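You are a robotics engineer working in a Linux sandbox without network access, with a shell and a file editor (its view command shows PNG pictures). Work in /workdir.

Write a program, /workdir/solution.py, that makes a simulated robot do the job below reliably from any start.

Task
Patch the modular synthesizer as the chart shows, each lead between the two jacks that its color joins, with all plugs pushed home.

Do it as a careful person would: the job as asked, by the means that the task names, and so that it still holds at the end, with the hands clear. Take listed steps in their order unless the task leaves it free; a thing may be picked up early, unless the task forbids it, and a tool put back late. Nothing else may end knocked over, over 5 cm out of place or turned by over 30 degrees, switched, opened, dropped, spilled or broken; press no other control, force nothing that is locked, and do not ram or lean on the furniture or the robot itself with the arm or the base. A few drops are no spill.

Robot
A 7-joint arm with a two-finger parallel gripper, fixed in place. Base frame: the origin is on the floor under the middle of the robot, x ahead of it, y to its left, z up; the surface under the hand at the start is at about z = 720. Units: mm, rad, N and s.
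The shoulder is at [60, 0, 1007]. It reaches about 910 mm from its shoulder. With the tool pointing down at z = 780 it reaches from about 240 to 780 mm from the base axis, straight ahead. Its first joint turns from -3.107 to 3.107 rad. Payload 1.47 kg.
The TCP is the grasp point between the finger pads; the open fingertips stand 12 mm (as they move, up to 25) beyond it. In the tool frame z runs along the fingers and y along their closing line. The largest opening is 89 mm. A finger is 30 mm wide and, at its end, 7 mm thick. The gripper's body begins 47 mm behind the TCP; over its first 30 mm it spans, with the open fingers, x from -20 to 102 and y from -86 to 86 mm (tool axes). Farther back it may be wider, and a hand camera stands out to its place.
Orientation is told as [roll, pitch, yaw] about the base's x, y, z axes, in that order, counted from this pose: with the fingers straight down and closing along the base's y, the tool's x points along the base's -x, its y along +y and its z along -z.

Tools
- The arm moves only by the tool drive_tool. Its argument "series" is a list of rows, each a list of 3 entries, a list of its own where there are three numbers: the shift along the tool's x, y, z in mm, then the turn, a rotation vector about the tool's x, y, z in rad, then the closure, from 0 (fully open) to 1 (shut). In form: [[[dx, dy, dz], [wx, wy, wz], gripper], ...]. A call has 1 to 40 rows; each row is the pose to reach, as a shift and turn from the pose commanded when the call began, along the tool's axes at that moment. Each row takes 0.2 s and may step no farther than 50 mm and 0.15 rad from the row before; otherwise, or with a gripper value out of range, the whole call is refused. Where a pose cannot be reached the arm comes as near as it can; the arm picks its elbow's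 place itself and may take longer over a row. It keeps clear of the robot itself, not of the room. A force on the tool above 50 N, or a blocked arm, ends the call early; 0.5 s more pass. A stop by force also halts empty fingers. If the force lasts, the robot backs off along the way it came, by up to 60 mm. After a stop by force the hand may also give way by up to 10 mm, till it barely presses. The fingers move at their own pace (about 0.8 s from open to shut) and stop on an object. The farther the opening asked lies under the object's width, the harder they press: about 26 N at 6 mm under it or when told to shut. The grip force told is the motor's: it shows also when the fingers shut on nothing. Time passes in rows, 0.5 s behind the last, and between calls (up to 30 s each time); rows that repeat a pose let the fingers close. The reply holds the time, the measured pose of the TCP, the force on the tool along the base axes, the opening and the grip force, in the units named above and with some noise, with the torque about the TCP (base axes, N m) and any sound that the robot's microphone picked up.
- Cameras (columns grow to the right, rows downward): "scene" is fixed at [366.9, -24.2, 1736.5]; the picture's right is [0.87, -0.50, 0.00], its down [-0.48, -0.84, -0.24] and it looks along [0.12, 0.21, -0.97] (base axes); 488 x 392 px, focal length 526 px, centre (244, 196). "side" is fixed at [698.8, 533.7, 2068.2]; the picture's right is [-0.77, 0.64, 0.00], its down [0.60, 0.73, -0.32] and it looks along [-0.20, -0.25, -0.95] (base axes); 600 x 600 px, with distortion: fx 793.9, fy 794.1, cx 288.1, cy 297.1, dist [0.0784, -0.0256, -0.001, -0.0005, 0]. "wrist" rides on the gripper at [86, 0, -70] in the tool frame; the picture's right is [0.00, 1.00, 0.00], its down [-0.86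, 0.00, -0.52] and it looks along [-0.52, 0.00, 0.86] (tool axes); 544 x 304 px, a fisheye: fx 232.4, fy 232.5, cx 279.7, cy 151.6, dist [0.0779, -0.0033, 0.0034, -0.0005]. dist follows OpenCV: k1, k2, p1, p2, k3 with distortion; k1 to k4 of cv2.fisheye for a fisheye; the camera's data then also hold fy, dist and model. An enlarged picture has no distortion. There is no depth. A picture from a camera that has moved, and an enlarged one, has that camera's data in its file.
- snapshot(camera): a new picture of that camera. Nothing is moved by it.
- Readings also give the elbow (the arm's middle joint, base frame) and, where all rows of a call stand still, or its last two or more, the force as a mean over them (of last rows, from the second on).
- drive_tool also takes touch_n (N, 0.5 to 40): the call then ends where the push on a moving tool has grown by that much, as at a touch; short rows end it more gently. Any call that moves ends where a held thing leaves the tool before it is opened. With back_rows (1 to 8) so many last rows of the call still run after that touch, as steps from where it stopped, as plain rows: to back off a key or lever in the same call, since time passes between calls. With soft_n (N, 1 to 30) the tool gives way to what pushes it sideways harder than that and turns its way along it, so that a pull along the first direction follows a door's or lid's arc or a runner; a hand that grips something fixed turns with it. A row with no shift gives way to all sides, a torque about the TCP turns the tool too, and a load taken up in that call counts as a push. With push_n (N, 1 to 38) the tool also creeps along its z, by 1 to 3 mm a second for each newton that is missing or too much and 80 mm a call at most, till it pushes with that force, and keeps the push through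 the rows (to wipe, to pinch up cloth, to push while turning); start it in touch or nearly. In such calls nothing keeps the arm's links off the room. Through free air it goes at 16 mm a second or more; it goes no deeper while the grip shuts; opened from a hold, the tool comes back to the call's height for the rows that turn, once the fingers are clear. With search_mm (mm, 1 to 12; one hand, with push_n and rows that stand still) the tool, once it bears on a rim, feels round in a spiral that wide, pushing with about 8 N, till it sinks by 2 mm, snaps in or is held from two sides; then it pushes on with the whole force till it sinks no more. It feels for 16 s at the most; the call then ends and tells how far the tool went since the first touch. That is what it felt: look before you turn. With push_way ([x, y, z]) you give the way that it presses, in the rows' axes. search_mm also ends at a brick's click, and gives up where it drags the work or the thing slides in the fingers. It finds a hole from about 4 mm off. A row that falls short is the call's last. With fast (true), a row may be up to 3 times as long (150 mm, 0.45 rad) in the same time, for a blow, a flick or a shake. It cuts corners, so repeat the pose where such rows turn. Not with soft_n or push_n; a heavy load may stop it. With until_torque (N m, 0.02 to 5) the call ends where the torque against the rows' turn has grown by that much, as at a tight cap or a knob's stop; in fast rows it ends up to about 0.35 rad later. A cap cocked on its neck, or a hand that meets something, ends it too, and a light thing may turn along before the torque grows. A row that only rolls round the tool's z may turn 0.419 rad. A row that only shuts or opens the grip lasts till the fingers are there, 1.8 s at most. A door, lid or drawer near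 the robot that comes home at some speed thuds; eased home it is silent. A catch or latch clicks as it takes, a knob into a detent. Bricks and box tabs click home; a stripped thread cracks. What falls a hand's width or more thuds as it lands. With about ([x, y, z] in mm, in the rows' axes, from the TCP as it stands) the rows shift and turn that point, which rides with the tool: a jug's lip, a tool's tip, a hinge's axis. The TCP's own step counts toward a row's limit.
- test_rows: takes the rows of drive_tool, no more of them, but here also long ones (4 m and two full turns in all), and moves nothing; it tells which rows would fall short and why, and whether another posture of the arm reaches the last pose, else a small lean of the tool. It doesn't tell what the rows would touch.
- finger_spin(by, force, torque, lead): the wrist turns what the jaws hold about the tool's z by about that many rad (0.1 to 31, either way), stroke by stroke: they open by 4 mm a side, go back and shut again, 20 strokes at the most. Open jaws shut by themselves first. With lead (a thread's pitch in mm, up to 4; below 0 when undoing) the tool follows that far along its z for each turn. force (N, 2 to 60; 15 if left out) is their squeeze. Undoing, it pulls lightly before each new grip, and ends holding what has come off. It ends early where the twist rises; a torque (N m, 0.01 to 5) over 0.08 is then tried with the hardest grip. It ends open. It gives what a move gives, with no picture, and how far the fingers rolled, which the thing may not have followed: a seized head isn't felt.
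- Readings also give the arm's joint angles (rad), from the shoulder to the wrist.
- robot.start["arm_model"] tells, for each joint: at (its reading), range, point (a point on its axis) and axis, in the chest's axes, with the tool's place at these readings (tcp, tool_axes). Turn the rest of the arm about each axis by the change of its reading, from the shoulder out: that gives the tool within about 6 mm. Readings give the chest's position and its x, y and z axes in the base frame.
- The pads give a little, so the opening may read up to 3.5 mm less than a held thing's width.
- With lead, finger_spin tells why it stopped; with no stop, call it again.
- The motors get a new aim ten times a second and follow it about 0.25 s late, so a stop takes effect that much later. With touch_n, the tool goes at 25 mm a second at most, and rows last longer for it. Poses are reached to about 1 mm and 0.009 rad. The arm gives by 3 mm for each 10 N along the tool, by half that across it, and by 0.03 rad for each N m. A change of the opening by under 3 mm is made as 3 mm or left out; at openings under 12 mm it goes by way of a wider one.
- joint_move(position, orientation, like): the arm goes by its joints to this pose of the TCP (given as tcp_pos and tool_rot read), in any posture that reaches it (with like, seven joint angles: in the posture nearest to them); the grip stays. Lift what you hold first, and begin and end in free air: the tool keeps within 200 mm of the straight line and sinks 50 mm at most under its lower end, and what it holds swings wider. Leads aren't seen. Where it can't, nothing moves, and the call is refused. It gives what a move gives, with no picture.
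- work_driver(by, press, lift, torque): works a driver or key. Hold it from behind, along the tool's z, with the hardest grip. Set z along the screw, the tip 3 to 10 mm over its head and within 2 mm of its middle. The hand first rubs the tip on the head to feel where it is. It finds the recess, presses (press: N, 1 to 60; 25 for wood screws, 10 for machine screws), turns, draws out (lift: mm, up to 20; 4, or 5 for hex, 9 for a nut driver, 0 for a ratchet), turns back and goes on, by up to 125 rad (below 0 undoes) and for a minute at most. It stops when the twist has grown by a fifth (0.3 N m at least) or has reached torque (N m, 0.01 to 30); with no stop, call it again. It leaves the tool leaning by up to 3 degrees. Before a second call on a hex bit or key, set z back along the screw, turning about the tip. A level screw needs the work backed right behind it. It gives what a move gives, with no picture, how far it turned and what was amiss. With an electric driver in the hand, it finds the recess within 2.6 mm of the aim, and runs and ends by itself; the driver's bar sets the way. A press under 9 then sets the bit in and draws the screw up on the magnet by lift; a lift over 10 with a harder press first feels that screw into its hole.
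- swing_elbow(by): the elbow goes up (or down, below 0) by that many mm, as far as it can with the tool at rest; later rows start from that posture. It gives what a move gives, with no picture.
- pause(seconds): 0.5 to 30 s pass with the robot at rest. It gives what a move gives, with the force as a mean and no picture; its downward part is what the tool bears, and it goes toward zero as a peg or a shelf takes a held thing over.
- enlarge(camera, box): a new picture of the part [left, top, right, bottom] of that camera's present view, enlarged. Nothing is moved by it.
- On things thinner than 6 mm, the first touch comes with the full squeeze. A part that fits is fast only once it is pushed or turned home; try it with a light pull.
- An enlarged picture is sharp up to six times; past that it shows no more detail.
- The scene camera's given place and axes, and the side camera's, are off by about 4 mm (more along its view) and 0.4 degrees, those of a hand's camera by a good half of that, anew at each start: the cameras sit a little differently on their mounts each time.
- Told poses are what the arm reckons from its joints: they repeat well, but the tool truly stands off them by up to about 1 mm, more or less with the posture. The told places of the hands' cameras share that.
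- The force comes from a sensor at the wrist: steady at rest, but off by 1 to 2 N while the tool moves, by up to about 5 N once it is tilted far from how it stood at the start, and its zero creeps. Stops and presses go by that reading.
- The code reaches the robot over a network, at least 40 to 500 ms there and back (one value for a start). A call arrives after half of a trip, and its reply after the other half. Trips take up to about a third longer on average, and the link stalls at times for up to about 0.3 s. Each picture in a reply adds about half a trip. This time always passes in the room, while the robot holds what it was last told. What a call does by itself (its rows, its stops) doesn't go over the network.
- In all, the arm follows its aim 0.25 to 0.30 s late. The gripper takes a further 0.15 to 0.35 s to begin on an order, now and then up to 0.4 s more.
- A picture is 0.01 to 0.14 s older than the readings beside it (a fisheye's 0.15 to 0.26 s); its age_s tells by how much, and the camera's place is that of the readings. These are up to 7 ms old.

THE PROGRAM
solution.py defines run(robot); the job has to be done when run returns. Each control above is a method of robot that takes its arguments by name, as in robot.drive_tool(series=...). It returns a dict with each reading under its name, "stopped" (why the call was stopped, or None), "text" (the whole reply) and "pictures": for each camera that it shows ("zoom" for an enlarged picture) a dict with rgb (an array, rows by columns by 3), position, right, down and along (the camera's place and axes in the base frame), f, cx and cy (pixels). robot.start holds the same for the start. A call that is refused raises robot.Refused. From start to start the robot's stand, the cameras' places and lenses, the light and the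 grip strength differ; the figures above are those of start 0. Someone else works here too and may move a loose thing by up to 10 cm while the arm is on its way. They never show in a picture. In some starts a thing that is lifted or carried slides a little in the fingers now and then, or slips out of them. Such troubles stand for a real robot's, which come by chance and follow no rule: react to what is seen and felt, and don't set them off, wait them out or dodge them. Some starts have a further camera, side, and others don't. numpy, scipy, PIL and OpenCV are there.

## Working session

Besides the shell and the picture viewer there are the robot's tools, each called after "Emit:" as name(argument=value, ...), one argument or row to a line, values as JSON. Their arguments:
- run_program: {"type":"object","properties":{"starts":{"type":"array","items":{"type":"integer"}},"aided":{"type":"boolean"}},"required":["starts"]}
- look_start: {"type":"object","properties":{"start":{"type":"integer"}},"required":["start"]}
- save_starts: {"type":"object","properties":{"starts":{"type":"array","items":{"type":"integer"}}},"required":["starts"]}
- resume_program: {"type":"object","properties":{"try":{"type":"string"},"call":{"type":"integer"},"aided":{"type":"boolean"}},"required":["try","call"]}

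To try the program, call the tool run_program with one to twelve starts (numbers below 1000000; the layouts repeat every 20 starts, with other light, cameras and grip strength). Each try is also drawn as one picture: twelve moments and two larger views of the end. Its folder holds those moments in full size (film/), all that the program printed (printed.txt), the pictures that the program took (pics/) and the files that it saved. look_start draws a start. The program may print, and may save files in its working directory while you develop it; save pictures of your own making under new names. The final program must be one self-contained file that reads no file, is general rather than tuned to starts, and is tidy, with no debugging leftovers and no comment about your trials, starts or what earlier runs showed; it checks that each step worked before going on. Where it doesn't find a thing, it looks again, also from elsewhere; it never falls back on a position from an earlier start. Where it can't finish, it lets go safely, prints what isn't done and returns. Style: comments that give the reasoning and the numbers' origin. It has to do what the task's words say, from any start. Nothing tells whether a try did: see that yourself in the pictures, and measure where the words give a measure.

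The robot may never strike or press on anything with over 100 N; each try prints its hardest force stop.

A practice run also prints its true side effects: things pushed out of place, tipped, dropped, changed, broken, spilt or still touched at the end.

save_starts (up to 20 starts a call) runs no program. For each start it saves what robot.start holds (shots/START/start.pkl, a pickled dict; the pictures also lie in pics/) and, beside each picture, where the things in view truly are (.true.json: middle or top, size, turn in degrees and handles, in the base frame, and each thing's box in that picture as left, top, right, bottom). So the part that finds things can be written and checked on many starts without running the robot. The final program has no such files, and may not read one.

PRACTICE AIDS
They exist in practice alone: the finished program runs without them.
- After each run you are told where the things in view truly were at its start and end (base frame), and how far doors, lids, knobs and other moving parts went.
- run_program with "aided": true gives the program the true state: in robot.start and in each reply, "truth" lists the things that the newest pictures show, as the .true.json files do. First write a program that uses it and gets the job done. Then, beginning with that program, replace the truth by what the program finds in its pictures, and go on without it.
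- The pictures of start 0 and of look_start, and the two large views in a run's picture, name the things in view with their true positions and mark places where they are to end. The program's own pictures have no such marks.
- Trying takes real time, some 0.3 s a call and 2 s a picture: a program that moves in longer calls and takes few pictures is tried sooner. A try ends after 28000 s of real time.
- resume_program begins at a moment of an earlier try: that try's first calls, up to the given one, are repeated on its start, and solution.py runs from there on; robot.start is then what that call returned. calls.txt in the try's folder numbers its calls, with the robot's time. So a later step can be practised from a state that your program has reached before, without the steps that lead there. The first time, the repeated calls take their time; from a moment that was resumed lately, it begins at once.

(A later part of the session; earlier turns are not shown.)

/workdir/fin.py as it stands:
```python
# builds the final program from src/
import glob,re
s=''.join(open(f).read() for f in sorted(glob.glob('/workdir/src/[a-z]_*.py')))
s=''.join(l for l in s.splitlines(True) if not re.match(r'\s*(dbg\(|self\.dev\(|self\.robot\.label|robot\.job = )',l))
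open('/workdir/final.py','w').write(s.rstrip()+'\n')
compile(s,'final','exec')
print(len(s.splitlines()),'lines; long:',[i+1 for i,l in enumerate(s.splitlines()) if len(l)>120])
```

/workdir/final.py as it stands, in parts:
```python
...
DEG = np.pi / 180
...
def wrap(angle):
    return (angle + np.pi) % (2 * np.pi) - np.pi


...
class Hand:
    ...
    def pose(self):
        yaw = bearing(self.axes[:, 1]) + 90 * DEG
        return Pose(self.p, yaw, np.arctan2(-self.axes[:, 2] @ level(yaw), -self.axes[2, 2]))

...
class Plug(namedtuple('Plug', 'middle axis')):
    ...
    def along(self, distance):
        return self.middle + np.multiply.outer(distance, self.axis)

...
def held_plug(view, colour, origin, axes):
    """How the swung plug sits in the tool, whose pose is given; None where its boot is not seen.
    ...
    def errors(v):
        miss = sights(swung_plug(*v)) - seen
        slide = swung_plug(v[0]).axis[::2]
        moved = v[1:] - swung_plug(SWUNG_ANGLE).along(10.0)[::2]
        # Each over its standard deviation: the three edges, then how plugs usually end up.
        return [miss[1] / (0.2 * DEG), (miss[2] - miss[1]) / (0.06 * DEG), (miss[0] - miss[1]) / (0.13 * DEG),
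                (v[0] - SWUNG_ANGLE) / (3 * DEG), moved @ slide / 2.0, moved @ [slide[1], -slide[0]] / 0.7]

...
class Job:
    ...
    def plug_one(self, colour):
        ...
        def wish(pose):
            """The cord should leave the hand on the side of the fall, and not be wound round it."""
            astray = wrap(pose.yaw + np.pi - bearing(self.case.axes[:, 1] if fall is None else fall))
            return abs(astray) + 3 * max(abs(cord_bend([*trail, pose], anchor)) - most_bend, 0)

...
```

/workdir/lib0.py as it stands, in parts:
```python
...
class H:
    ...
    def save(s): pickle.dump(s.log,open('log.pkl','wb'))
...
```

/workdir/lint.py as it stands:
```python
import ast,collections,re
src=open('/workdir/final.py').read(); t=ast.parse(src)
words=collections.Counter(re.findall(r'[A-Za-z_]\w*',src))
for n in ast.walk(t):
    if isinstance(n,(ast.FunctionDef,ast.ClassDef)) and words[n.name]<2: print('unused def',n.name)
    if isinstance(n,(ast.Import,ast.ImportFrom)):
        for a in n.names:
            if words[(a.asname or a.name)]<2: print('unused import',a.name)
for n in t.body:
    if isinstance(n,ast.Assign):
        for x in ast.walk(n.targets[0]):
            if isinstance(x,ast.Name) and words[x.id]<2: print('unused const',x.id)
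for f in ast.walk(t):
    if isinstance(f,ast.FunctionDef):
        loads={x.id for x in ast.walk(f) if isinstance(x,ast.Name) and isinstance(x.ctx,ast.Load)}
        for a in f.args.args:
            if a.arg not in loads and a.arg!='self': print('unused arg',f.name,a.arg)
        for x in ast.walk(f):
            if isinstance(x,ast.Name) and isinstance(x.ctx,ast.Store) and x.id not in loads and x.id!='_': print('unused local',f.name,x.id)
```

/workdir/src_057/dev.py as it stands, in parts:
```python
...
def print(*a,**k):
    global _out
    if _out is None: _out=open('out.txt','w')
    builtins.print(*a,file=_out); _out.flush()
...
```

View /workdir/v/end058.png

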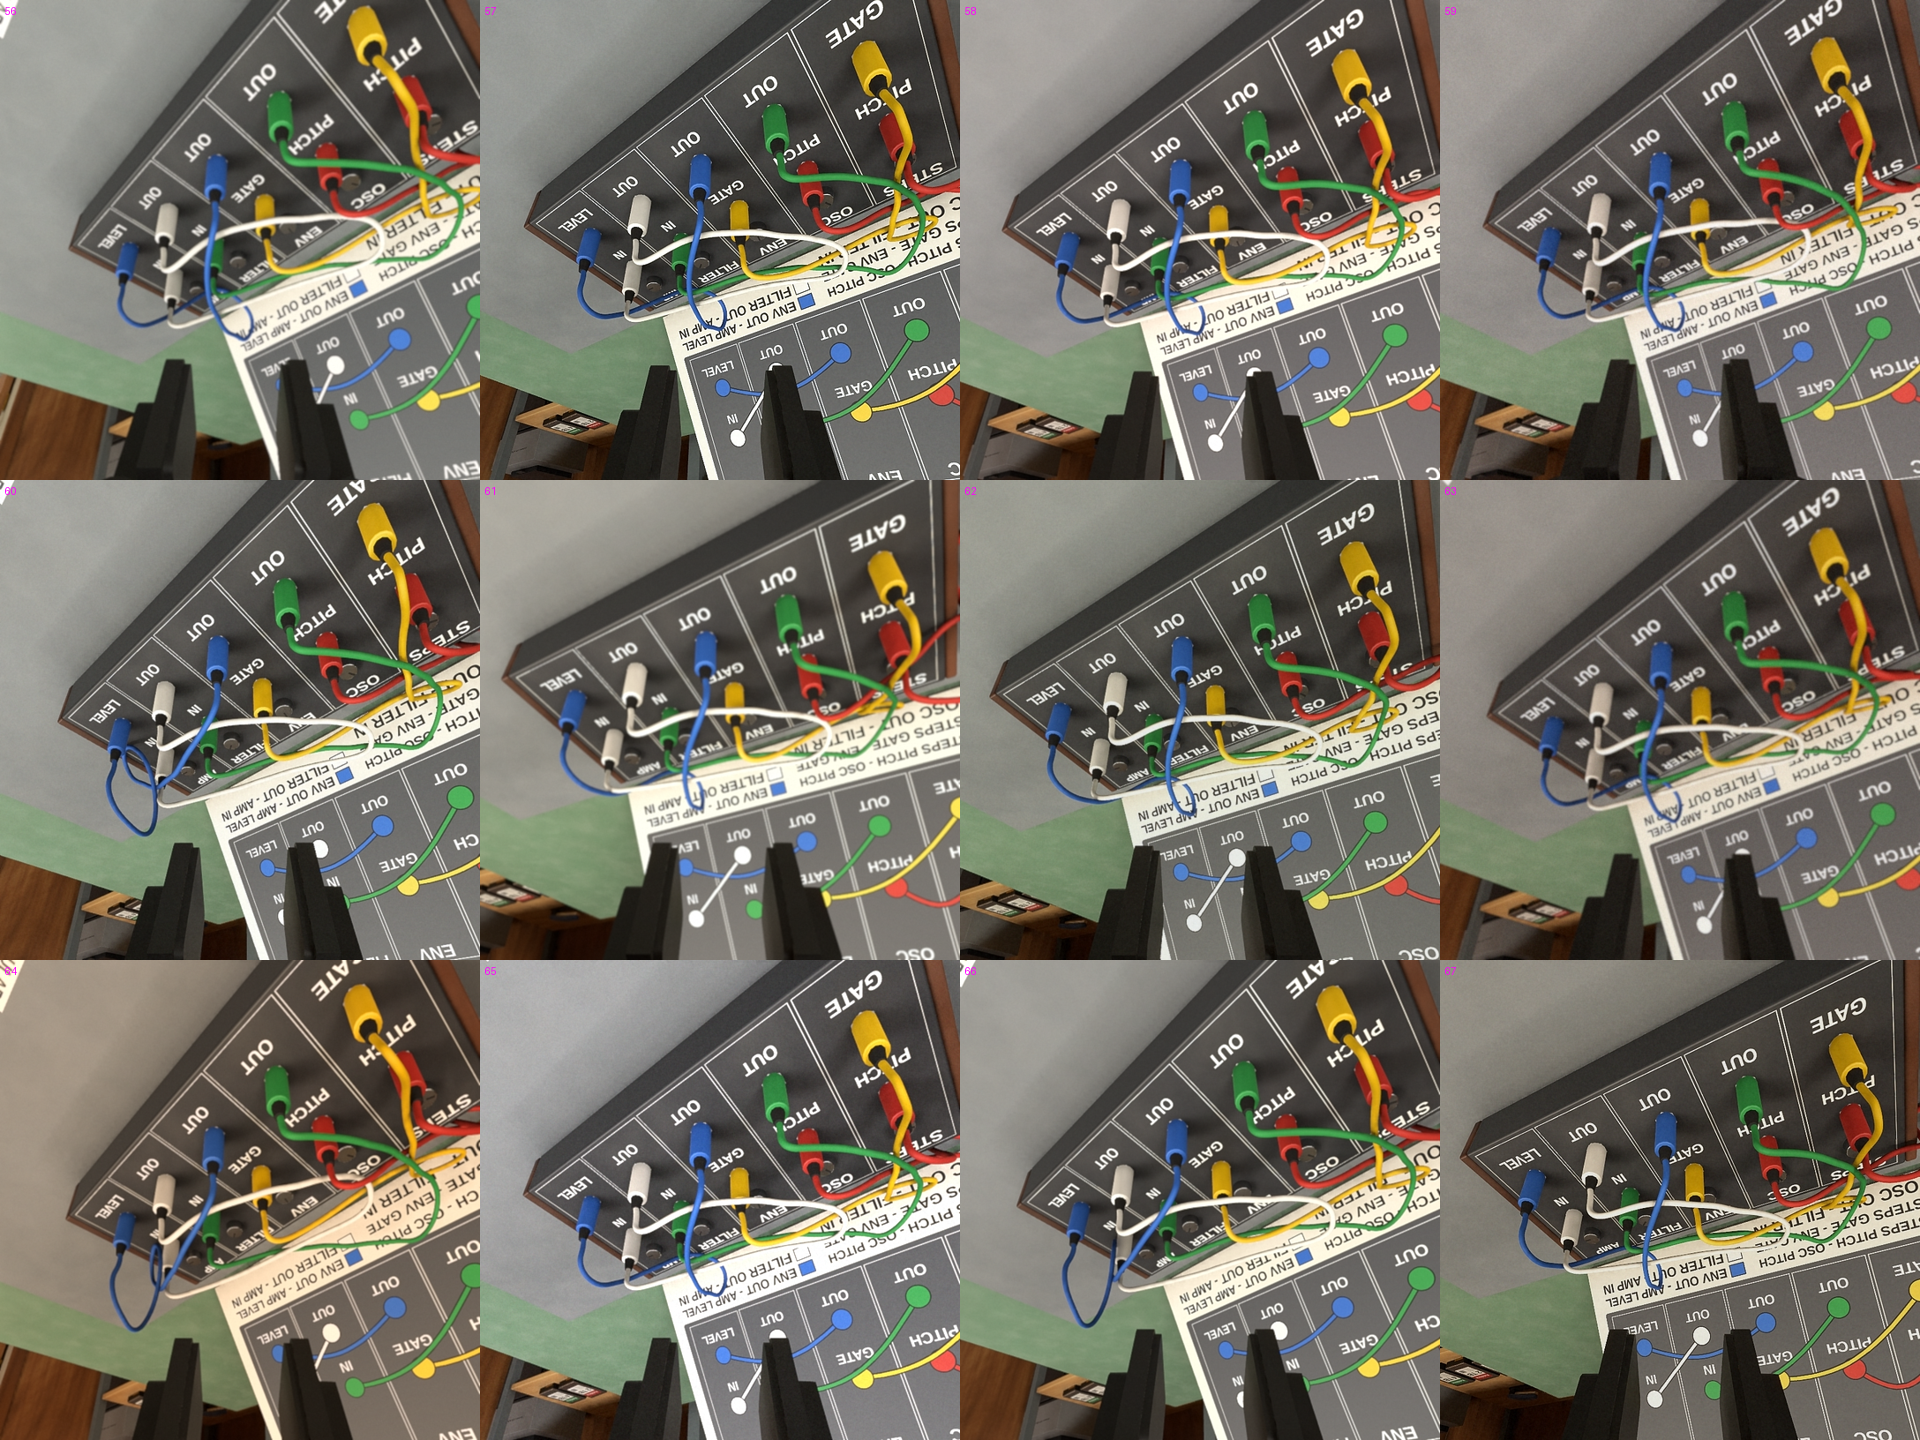

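View /workdir/runs/058_start60/film.png

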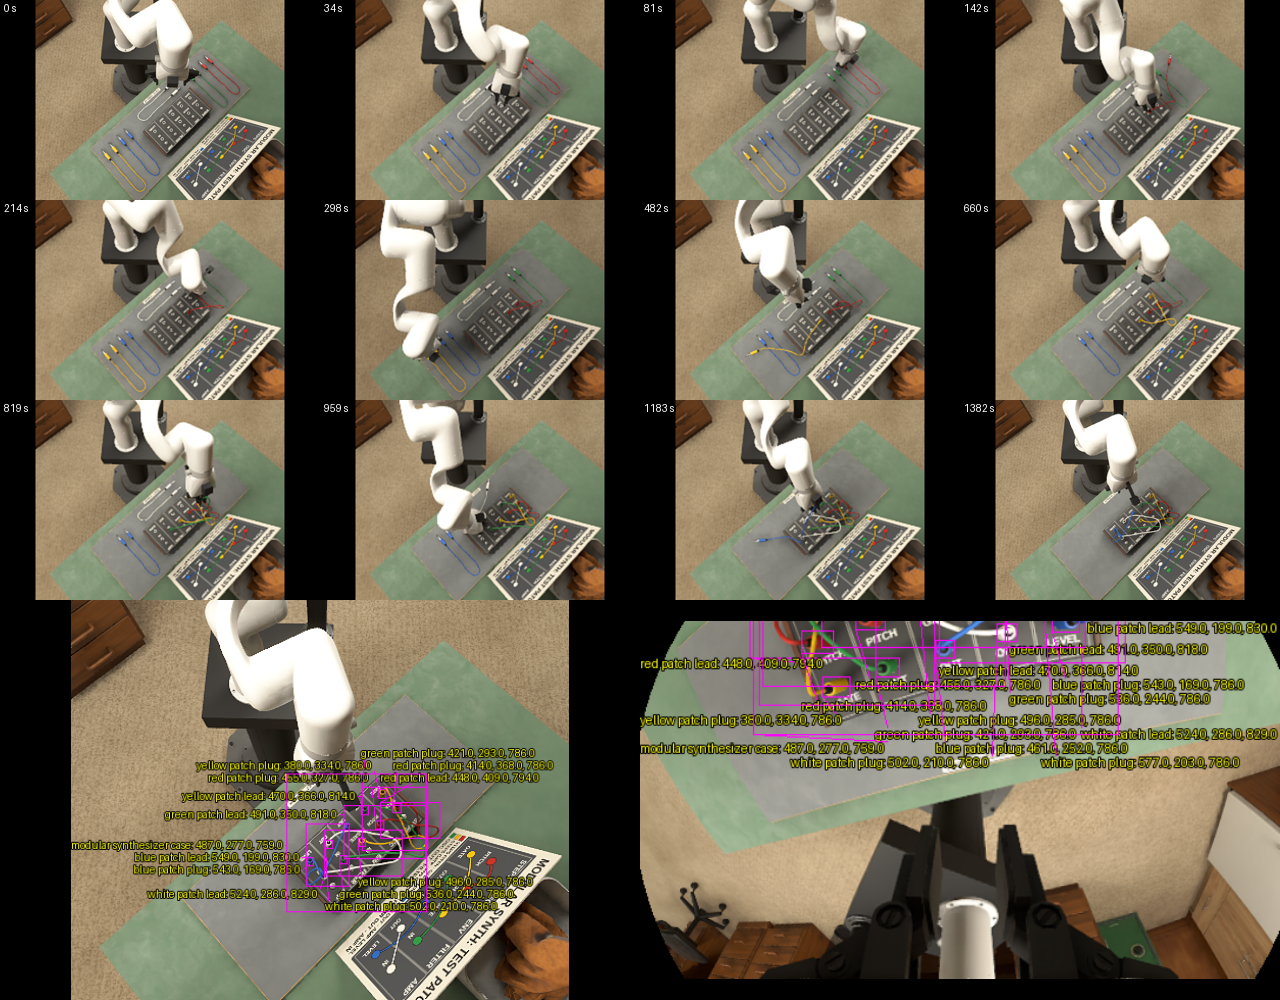

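```bash
cd /workdir; sed -n 130,300p runs/058_start60/calls.txt | awk '{printf "%s:%s:%s ", $1,$2,$4} END {print ""}'; ls runs/058_start60/pics | grep png | tr '\n' ' '; ls runs/058_start60/film
```

```text
130:286.3:drive_tool 131:286.6:enlarge 132:287.3:test_rows 133:290.3:drive_tool 134:290.6:enlarge 135:295.5:drive_tool 136:298.2:drive_tool 137:298.6:enlarge 138:302.0:drive_tool 139:304.3:drive_tool 140:305.4:drive_tool 141:307.2:drive_tool 142:318.0:drive_tool 143:319.2:drive_tool 144:320.3:drive_tool 145:322.5:drive_tool 146:326.4:drive_tool 147:328.0:drive_tool 148:329.3:drive_tool 149:330.7:drive_tool 150:332.1:drive_tool 151:333.6:drive_tool 152:333.9:enlarge 153:334.3:test_rows 154:347.4:drive_tool 155:347.7:snapshot 156:351.4:drive_tool 157:351.6:enlarge 158:353.4:drive_tool 159:358.9:drive_tool 160:361.4:drive_tool 161:363.2:drive_tool 162:365.1:drive_tool 163:367.6:drive_tool 164:369.6:drive_tool 165:372.6:drive_tool 166:375.6:drive_tool 167:378.1:drive_tool 168:379.9:drive_tool 169:383.1:drive_tool 170:385.8:drive_tool 171:387.2:drive_tool 172:390.9:joint_move 173:391.2:test_rows 174:393.1:drive_tool 175:393.4:enlarge 176:394.4:test_rows 177:397.6:drive_tool 178:397.8:enlarge 179:398.6:test_rows 180:402.1:drive_tool 181:402.4:enlarge 182:407.7:drive_tool 183:408.0:enlarge 184:411.1:drive_tool 185:413.6:drive_tool 186:414.8:drive_tool 187:416.7:drive_tool 188:428.3:drive_tool 189:429.5:drive_tool 190:430.6:drive_tool 191:431.8:drive_tool 192:433.9:drive_tool 193:436.3:drive_tool 194:437.4:drive_tool 195:439.0:drive_tool 196:439.3:enlarge 197:441.8:drive_tool 198:455.2:drive_tool 199:460.0:drive_tool 200:461.8:drive_tool 201:469.4:drive_tool 202:470.8:drive_tool 203:473.5:joint_move 204:473.8:test_rows 205:475.8:drive_tool 206:476.0:enlarge 207:476.9:test_rows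 208:481.7:drive_tool 209:483.6:drive_tool 210:483.9:enlarge 211:484.3:test_rows 212:487.5:drive_tool 213:487.7:enlarge 214:488.1:test_rows 215:492.9:drive_tool 216:495.6:drive_tool 217:495.9:enlarge 218:496.3:test_rows 219:499.5:drive_tool 220:499.7:enlarge 221:501.1:drive_tool 222:504.6:joint_move 223:504.8:test_rows 224:506.8:drive_tool 225:507.0:enlarge 226:508.0:test_rows 227:510.1:drive_tool 228:510.4:enlarge 229:511.2:test_rows 230:513.9:drive_tool 231:514.2:enlarge 232:514.9:test_rows 233:518.7:drive_tool 234:518.9:enlarge 235:519.6:test_rows 236:522.8:drive_tool 237:523.1:enlarge 238:528.2:drive_tool 239:528.5:enlarge 240:531.5:drive_tool 241:532.8:drive_tool 242:535.4:drive_tool 243:536.5:drive_tool 244:538.5:drive_tool 245:550.0:drive_tool 246:551.1:drive_tool 247:552.3:drive_tool 248:554.4:drive_tool 249:558.4:drive_tool 250:560.0:drive_tool 251:561.3:drive_tool 252:562.7:drive_tool 253:563.9:drive_tool 254:565.5:drive_tool 255:565.8:enlarge 256:566.2:test_rows 257:593.4:drive_tool 258:593.7:snapshot 259:603.9:drive_tool 260:604.2:enlarge 261:605.9:drive_tool 262:610.1:drive_tool 263:612.1:drive_tool 264:614.7:drive_tool 265:616.4:drive_tool 266:619.0:drive_tool 267:621.4:drive_tool 268:623.4:drive_tool 269:626.3:drive_tool 270:629.2:drive_tool 271:631.9:drive_tool 272:633.6:drive_tool 273:637.0:drive_tool 274:639.8:drive_tool 275:641.1:drive_tool 276:644.8:joint_move 277:645.1:test_rows 278:647.0:drive_tool 279:647.3:enlarge 280:648.3:test_rows 281:650.8:drive_tool 282:651.1:enlarge 283:651.9:test_rows 284:655.0:drive_tool 285:655.3:enlarge 286:660.2:drive_tool 287:663.9:drive_tool 288:664.2:enlarge 289:667.4:drive_tool 290:669.9:drive_tool 291:671.1:drive_tool 292:672.8:drive_tool 293:680.5:drive_tool 294:681.7:drive_tool 295:682.9:drive_tool 296:684.0:drive_tool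 297:686.2:drive_tool 298:690.2:drive_tool 299:691.8:drive_tool 300:692.9:drive_tool 
000_scene.png 000_side.png 000_wrist.png 009_zoom.png 013_zoom.png 017_zoom.png 021_zoom.png 025_zoom.png 030_zoom.png 034_zoom.png 037_zoom.png 041_zoom.png 047_zoom.png 051_zoom.png 055_zoom.png 059_zoom.png 076_zoom.png 080_wrist.png 082_zoom.png 104_zoom.png 108_zoom.png 111_zoom.png 114_zoom.png 129_zoom.png 133_wrist.png 135_zoom.png 158_zoom.png 162_zoom.png 165_zoom.png 169_zoom.png 185_zoom.png 189_wrist.png 191_zoom.png 211_zoom.png 214_zoom.png 217_zoom.png 220_zoom.png 234_zoom.png 245_zoom.png 250_zoom.png 253_zoom.png 257_zoom.png 260_zoom.png 265_zoom.png 269_zoom.png 272_zoom.png 275_zoom.png 278_zoom.png 280_zoom.png 298_zoom.png 301_wrist.png 304_zoom.png 324_zoom.png 327_zoom.png 330_zoom.png 334_zoom.png 351_zoom.png 354_wrist.png 356_zoom.png 376_zoom.png 379_zoom.png 382_zoom.png 386_zoom.png 402_zoom.png 406_wrist.png 408_zoom.png 431_zoom.png 434_zoom.png 437_zoom.png 439_zoom.png 455_zoom.png 459_wrist.png 461_zoom.png 482_zoom.png 485_zoom.png 488_zoom.png 491_zoom.png 507_zoom.png 513_wrist.png 515_zoom.png 538_zoom.png 541_zoom.png 544_zoom.png 547_zoom.png 561_zoom.png 565_wrist.png 567_zoom.png 587_zoom.png 590_zoom.png 593_zoom.png 596_zoom.png 611_zoom.png 614_wrist.png 616_zoom.png 639_zoom.png 643_zoom.png 646_zoom.png 650_zoom.png 653_zoom.png 00_0s.png
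01_34s.png
02_81s.png
03_142s.png
04_214s.png
05_298s.png
06_482s.png
07_660s.png
08_819s.png
09_959s.png
10_1183s.png
11_1382s.png
```

```bash
cd /workdir; python3 - <<'E'
from PIL import Image, ImageDraw
names=['185','220','234','272','280','298']
M=Image.new('RGB',(3*544,2*544))
for i,n in enumerate(names):
    im=Image.open(f'runs/058_start60/pics/{n}_zoom.png').convert('RGB').resize((544,544)); ImageDraw.Draw(im).text((5,5),n,fill=(255,0,255)); M.paste(im,((i%3)*544,(i//3)*544))
M.save('v/retry060.png')

import numpy as np
# true end places reported for batch 058: case, then red, yellow, green, blue, white (two each)
D={
56:[(559,276),(486,366),(527,325),(568,284),(452,333),(493,291),(609,243),(534,250),(616,168),(650,202),(575,209)],
57:[(524,382),(450,473),(491,432),(532,391),(416,439),(457,398),(573,350),(498,357),(580,275),(614,309),(539,316)],
58:[(524,382),(450,473),(491,432),(532,391),(416,439),(457,398),(573,350),(498,357),(580,275),(614,309),(539,316)],
59:[(524,382),(450,473),(491,432),(532,391),(416,439),(457,398),(573,350),(498,357),(580,274),(614,308),(539,316)],
60:[(487,277),(414,368),(455,327),(496,285),(380,334),(421,293),(536,244),(461,252),(543,169),(577,203),(502,210)],
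61:[(418,417),(344,508),(385,467),(426,426),(310,474),(351,433),(467,385),(392,392),(474,310),(508,344),(433,351)],
62:[(524,453),(450,543),(491,502),(532,461),(416,509),(457,468),(573,420),(498,427),(580,345),(614,379),(539,386)],
63:[(453,311),(379,402),(420,361),(461,320),(346,368),(387,327),(502,279),(428,286),(509,204),(543,238),(469,245)],
64:[(559,276),(486,366),(527,325),(568,284),(452,333),(493,291),(609,243),(534,250),(616,168),(650,202),(575,209)],
65:[(524,382),(451,473),(492,432),(533,391),(417,439),(458,398),(574,350),(499,357),(580,274),(614,308),(540,316)],
66:[(488,276),(415,366),(456,326),(497,285),(381,333),(422,291),(538,244),(463,251),(545,168),(579,202),(504,210)],
67:[(418,418),(344,508),(385,467),(426,426),(310,474),(351,433),(467,385),(392,392),(474,310),(508,344),(433,351)]}
want=[(0,1),(1,1),(2,1),(0,0),(1,0),(3,1),(2,0),(4,0),(4,1),(3,0)]
a=np.radians(-45);R=np.array([[np.cos(a),-np.sin(a)],[np.sin(a),np.cos(a)]])
W=np.array([[58*(c-2),(-36,12)[r]] for c,r in want])
for s,v in D.items():
    v=np.array(v,float); print(s,'largest distance from the charted jack: %.1f mm'%np.linalg.norm((v[1:]-v[0])@R-W,axis=1).max())
E
grep -n -i -E "trial|start [0-9]|run [0-9]|debug|truth|open\(|imwrite|pickle|TODO" solution.py; grep -n "held = held_plug" -A2 src/*.py
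```

```text
56 largest distance from the charted jack: 0.7 mm
57 largest distance from the charted jack: 0.7 mm
58 largest distance from the charted jack: 0.7 mm
59 largest distance from the charted jack: 0.8 mm
60 largest distance from the charted jack: 0.8 mm
61 largest distance from the charted jack: 0.7 mm
62 largest distance from the charted jack: 0.8 mm
63 largest distance from the charted jack: 0.7 mm
64 largest distance from the charted jack: 0.7 mm
65 largest distance from the charted jack: 0.8 mm
66 largest distance from the charted jack: 0.7 mm
67 largest distance from the charted jack: 0.8 mm
src/f_job.py:315:        held = held_plug(view, colour, self.hand.p, self.hand.axes)
src/f_job.py-316-        dbg('seen', held and '({:.1f},{:.1f}) {:.1f}'.format(*held.along(10.0)[::2], held.angle / DEG))
src/f_job.py-317-        return held
```

View /workdir/v/retry060.png

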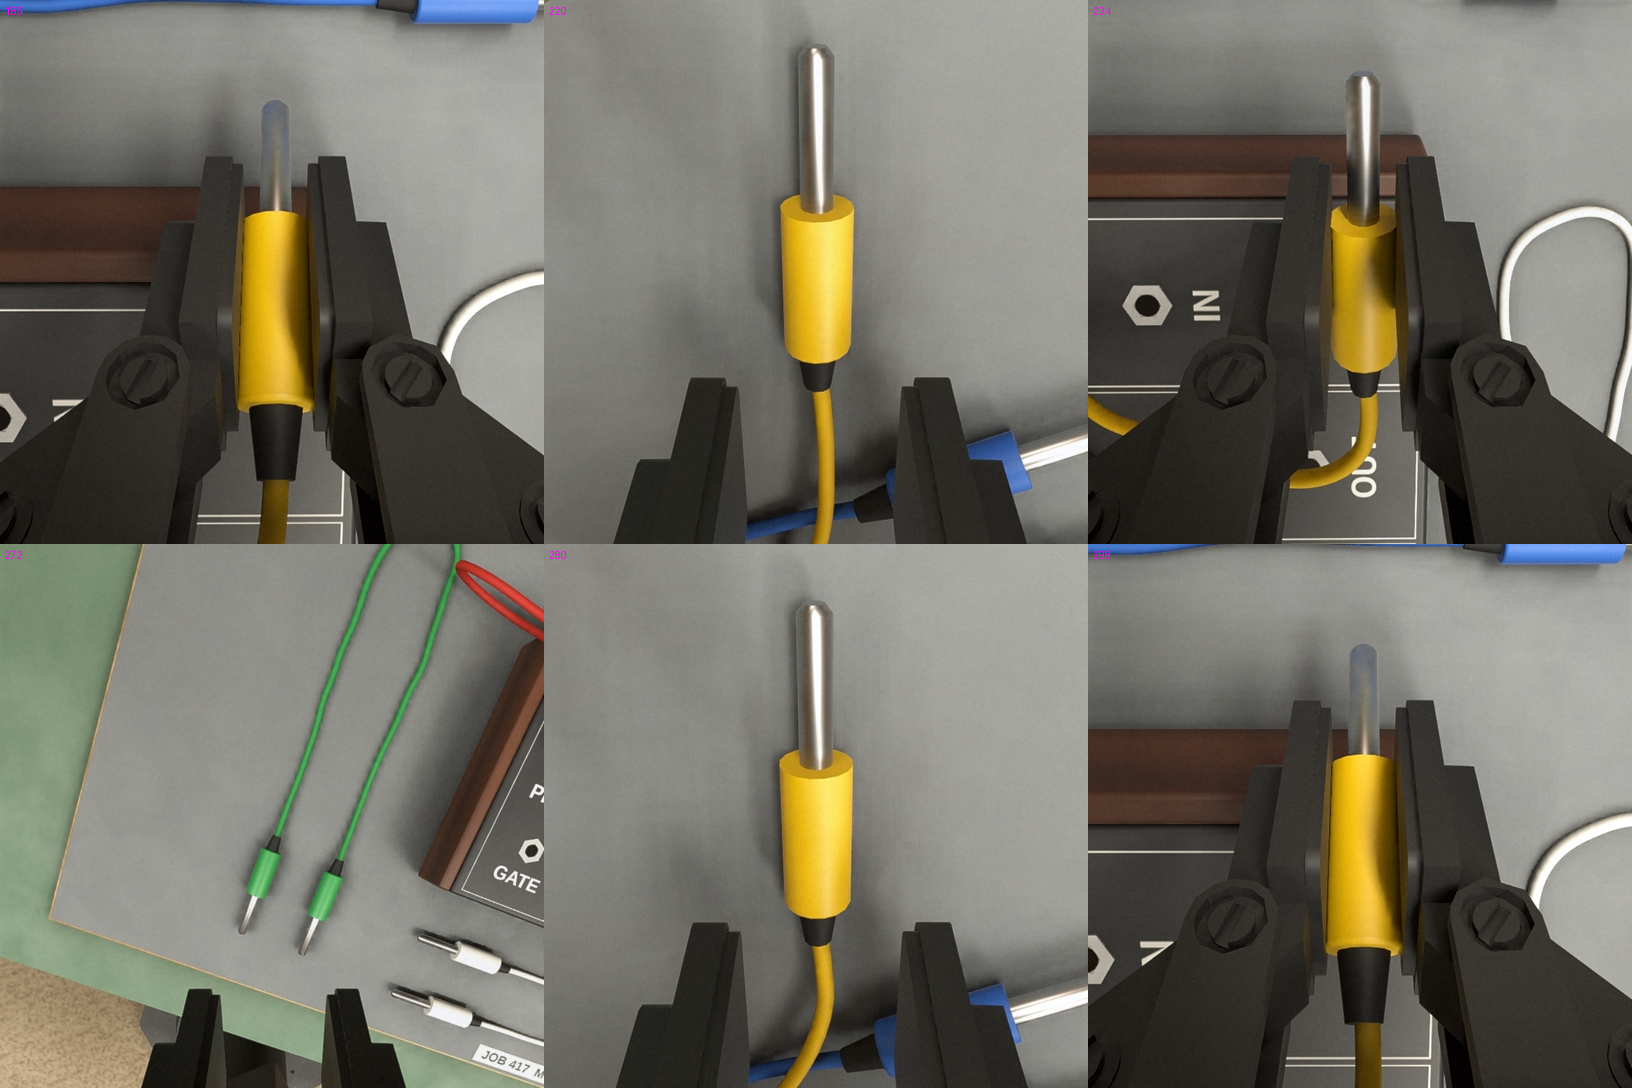

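```bash
cd /workdir; cp -r src src_058; python3 - <<'E'
import glob
def sub(old,new):
    hits=[f for f in glob.glob('src/*.py') if old in open(f).read()]
    assert len(hits)==1,(old,hits)
    s=open(hits[0]).read(); assert s.count(old)==1; open(hits[0],'w').write(s.replace(old,new))
sub("""        held = held_plug(view, colour, self.hand.p, self.hand.axes)
        dbg('seen', held and '({:.1f},{:.1f}) {:.1f}'.format(*held.along(10.0)[::2], held.angle / DEG))
        return held
""","""        return held_plug(view, colour, self.hand.p, self.hand.axes)
""")
sub("the three edges, then how plugs usually end up.","the three edges, then the angle and place that the swing gives.")
sub("            astray = wrap(pose.yaw + np.pi","            off_side = wrap(pose.yaw + np.pi")
sub("return abs(astray) + 3 *","return abs(off_side) + 3 *")
E
python3 fin.py; python3 lint.py; diff final_058.py final.py; python3 -c "import final" && cp final.py solution.py && cp final.py final_059.py
```

```text
1559 lines; long: []
834c834
<         # Each over its standard deviation: the three edges, then how plugs usually end up.
---
>         # Each over its standard deviation: the three edges, then the angle and place that the swing gives.
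1261,1262c1261
<         held = held_plug(view, colour, self.hand.p, self.hand.axes)
<         return held
---
>         return held_plug(view, colour, self.hand.p, self.hand.axes)
1437,1438c1436,1437
<             astray = wrap(pose.yaw + np.pi - bearing(self.case.axes[:, 1] if fall is None else fall))
<             return abs(astray) + 3 * max(abs(cord_bend([*trail, pose], anchor)) - most_bend, 0)
---
>             off_side = wrap(pose.yaw + np.pi - bearing(self.case.axes[:, 1] if fall is None else fall))
>             return abs(off_side) + 3 * max(abs(cord_bend([*trail, pose], anchor)) - most_bend, 0)
```

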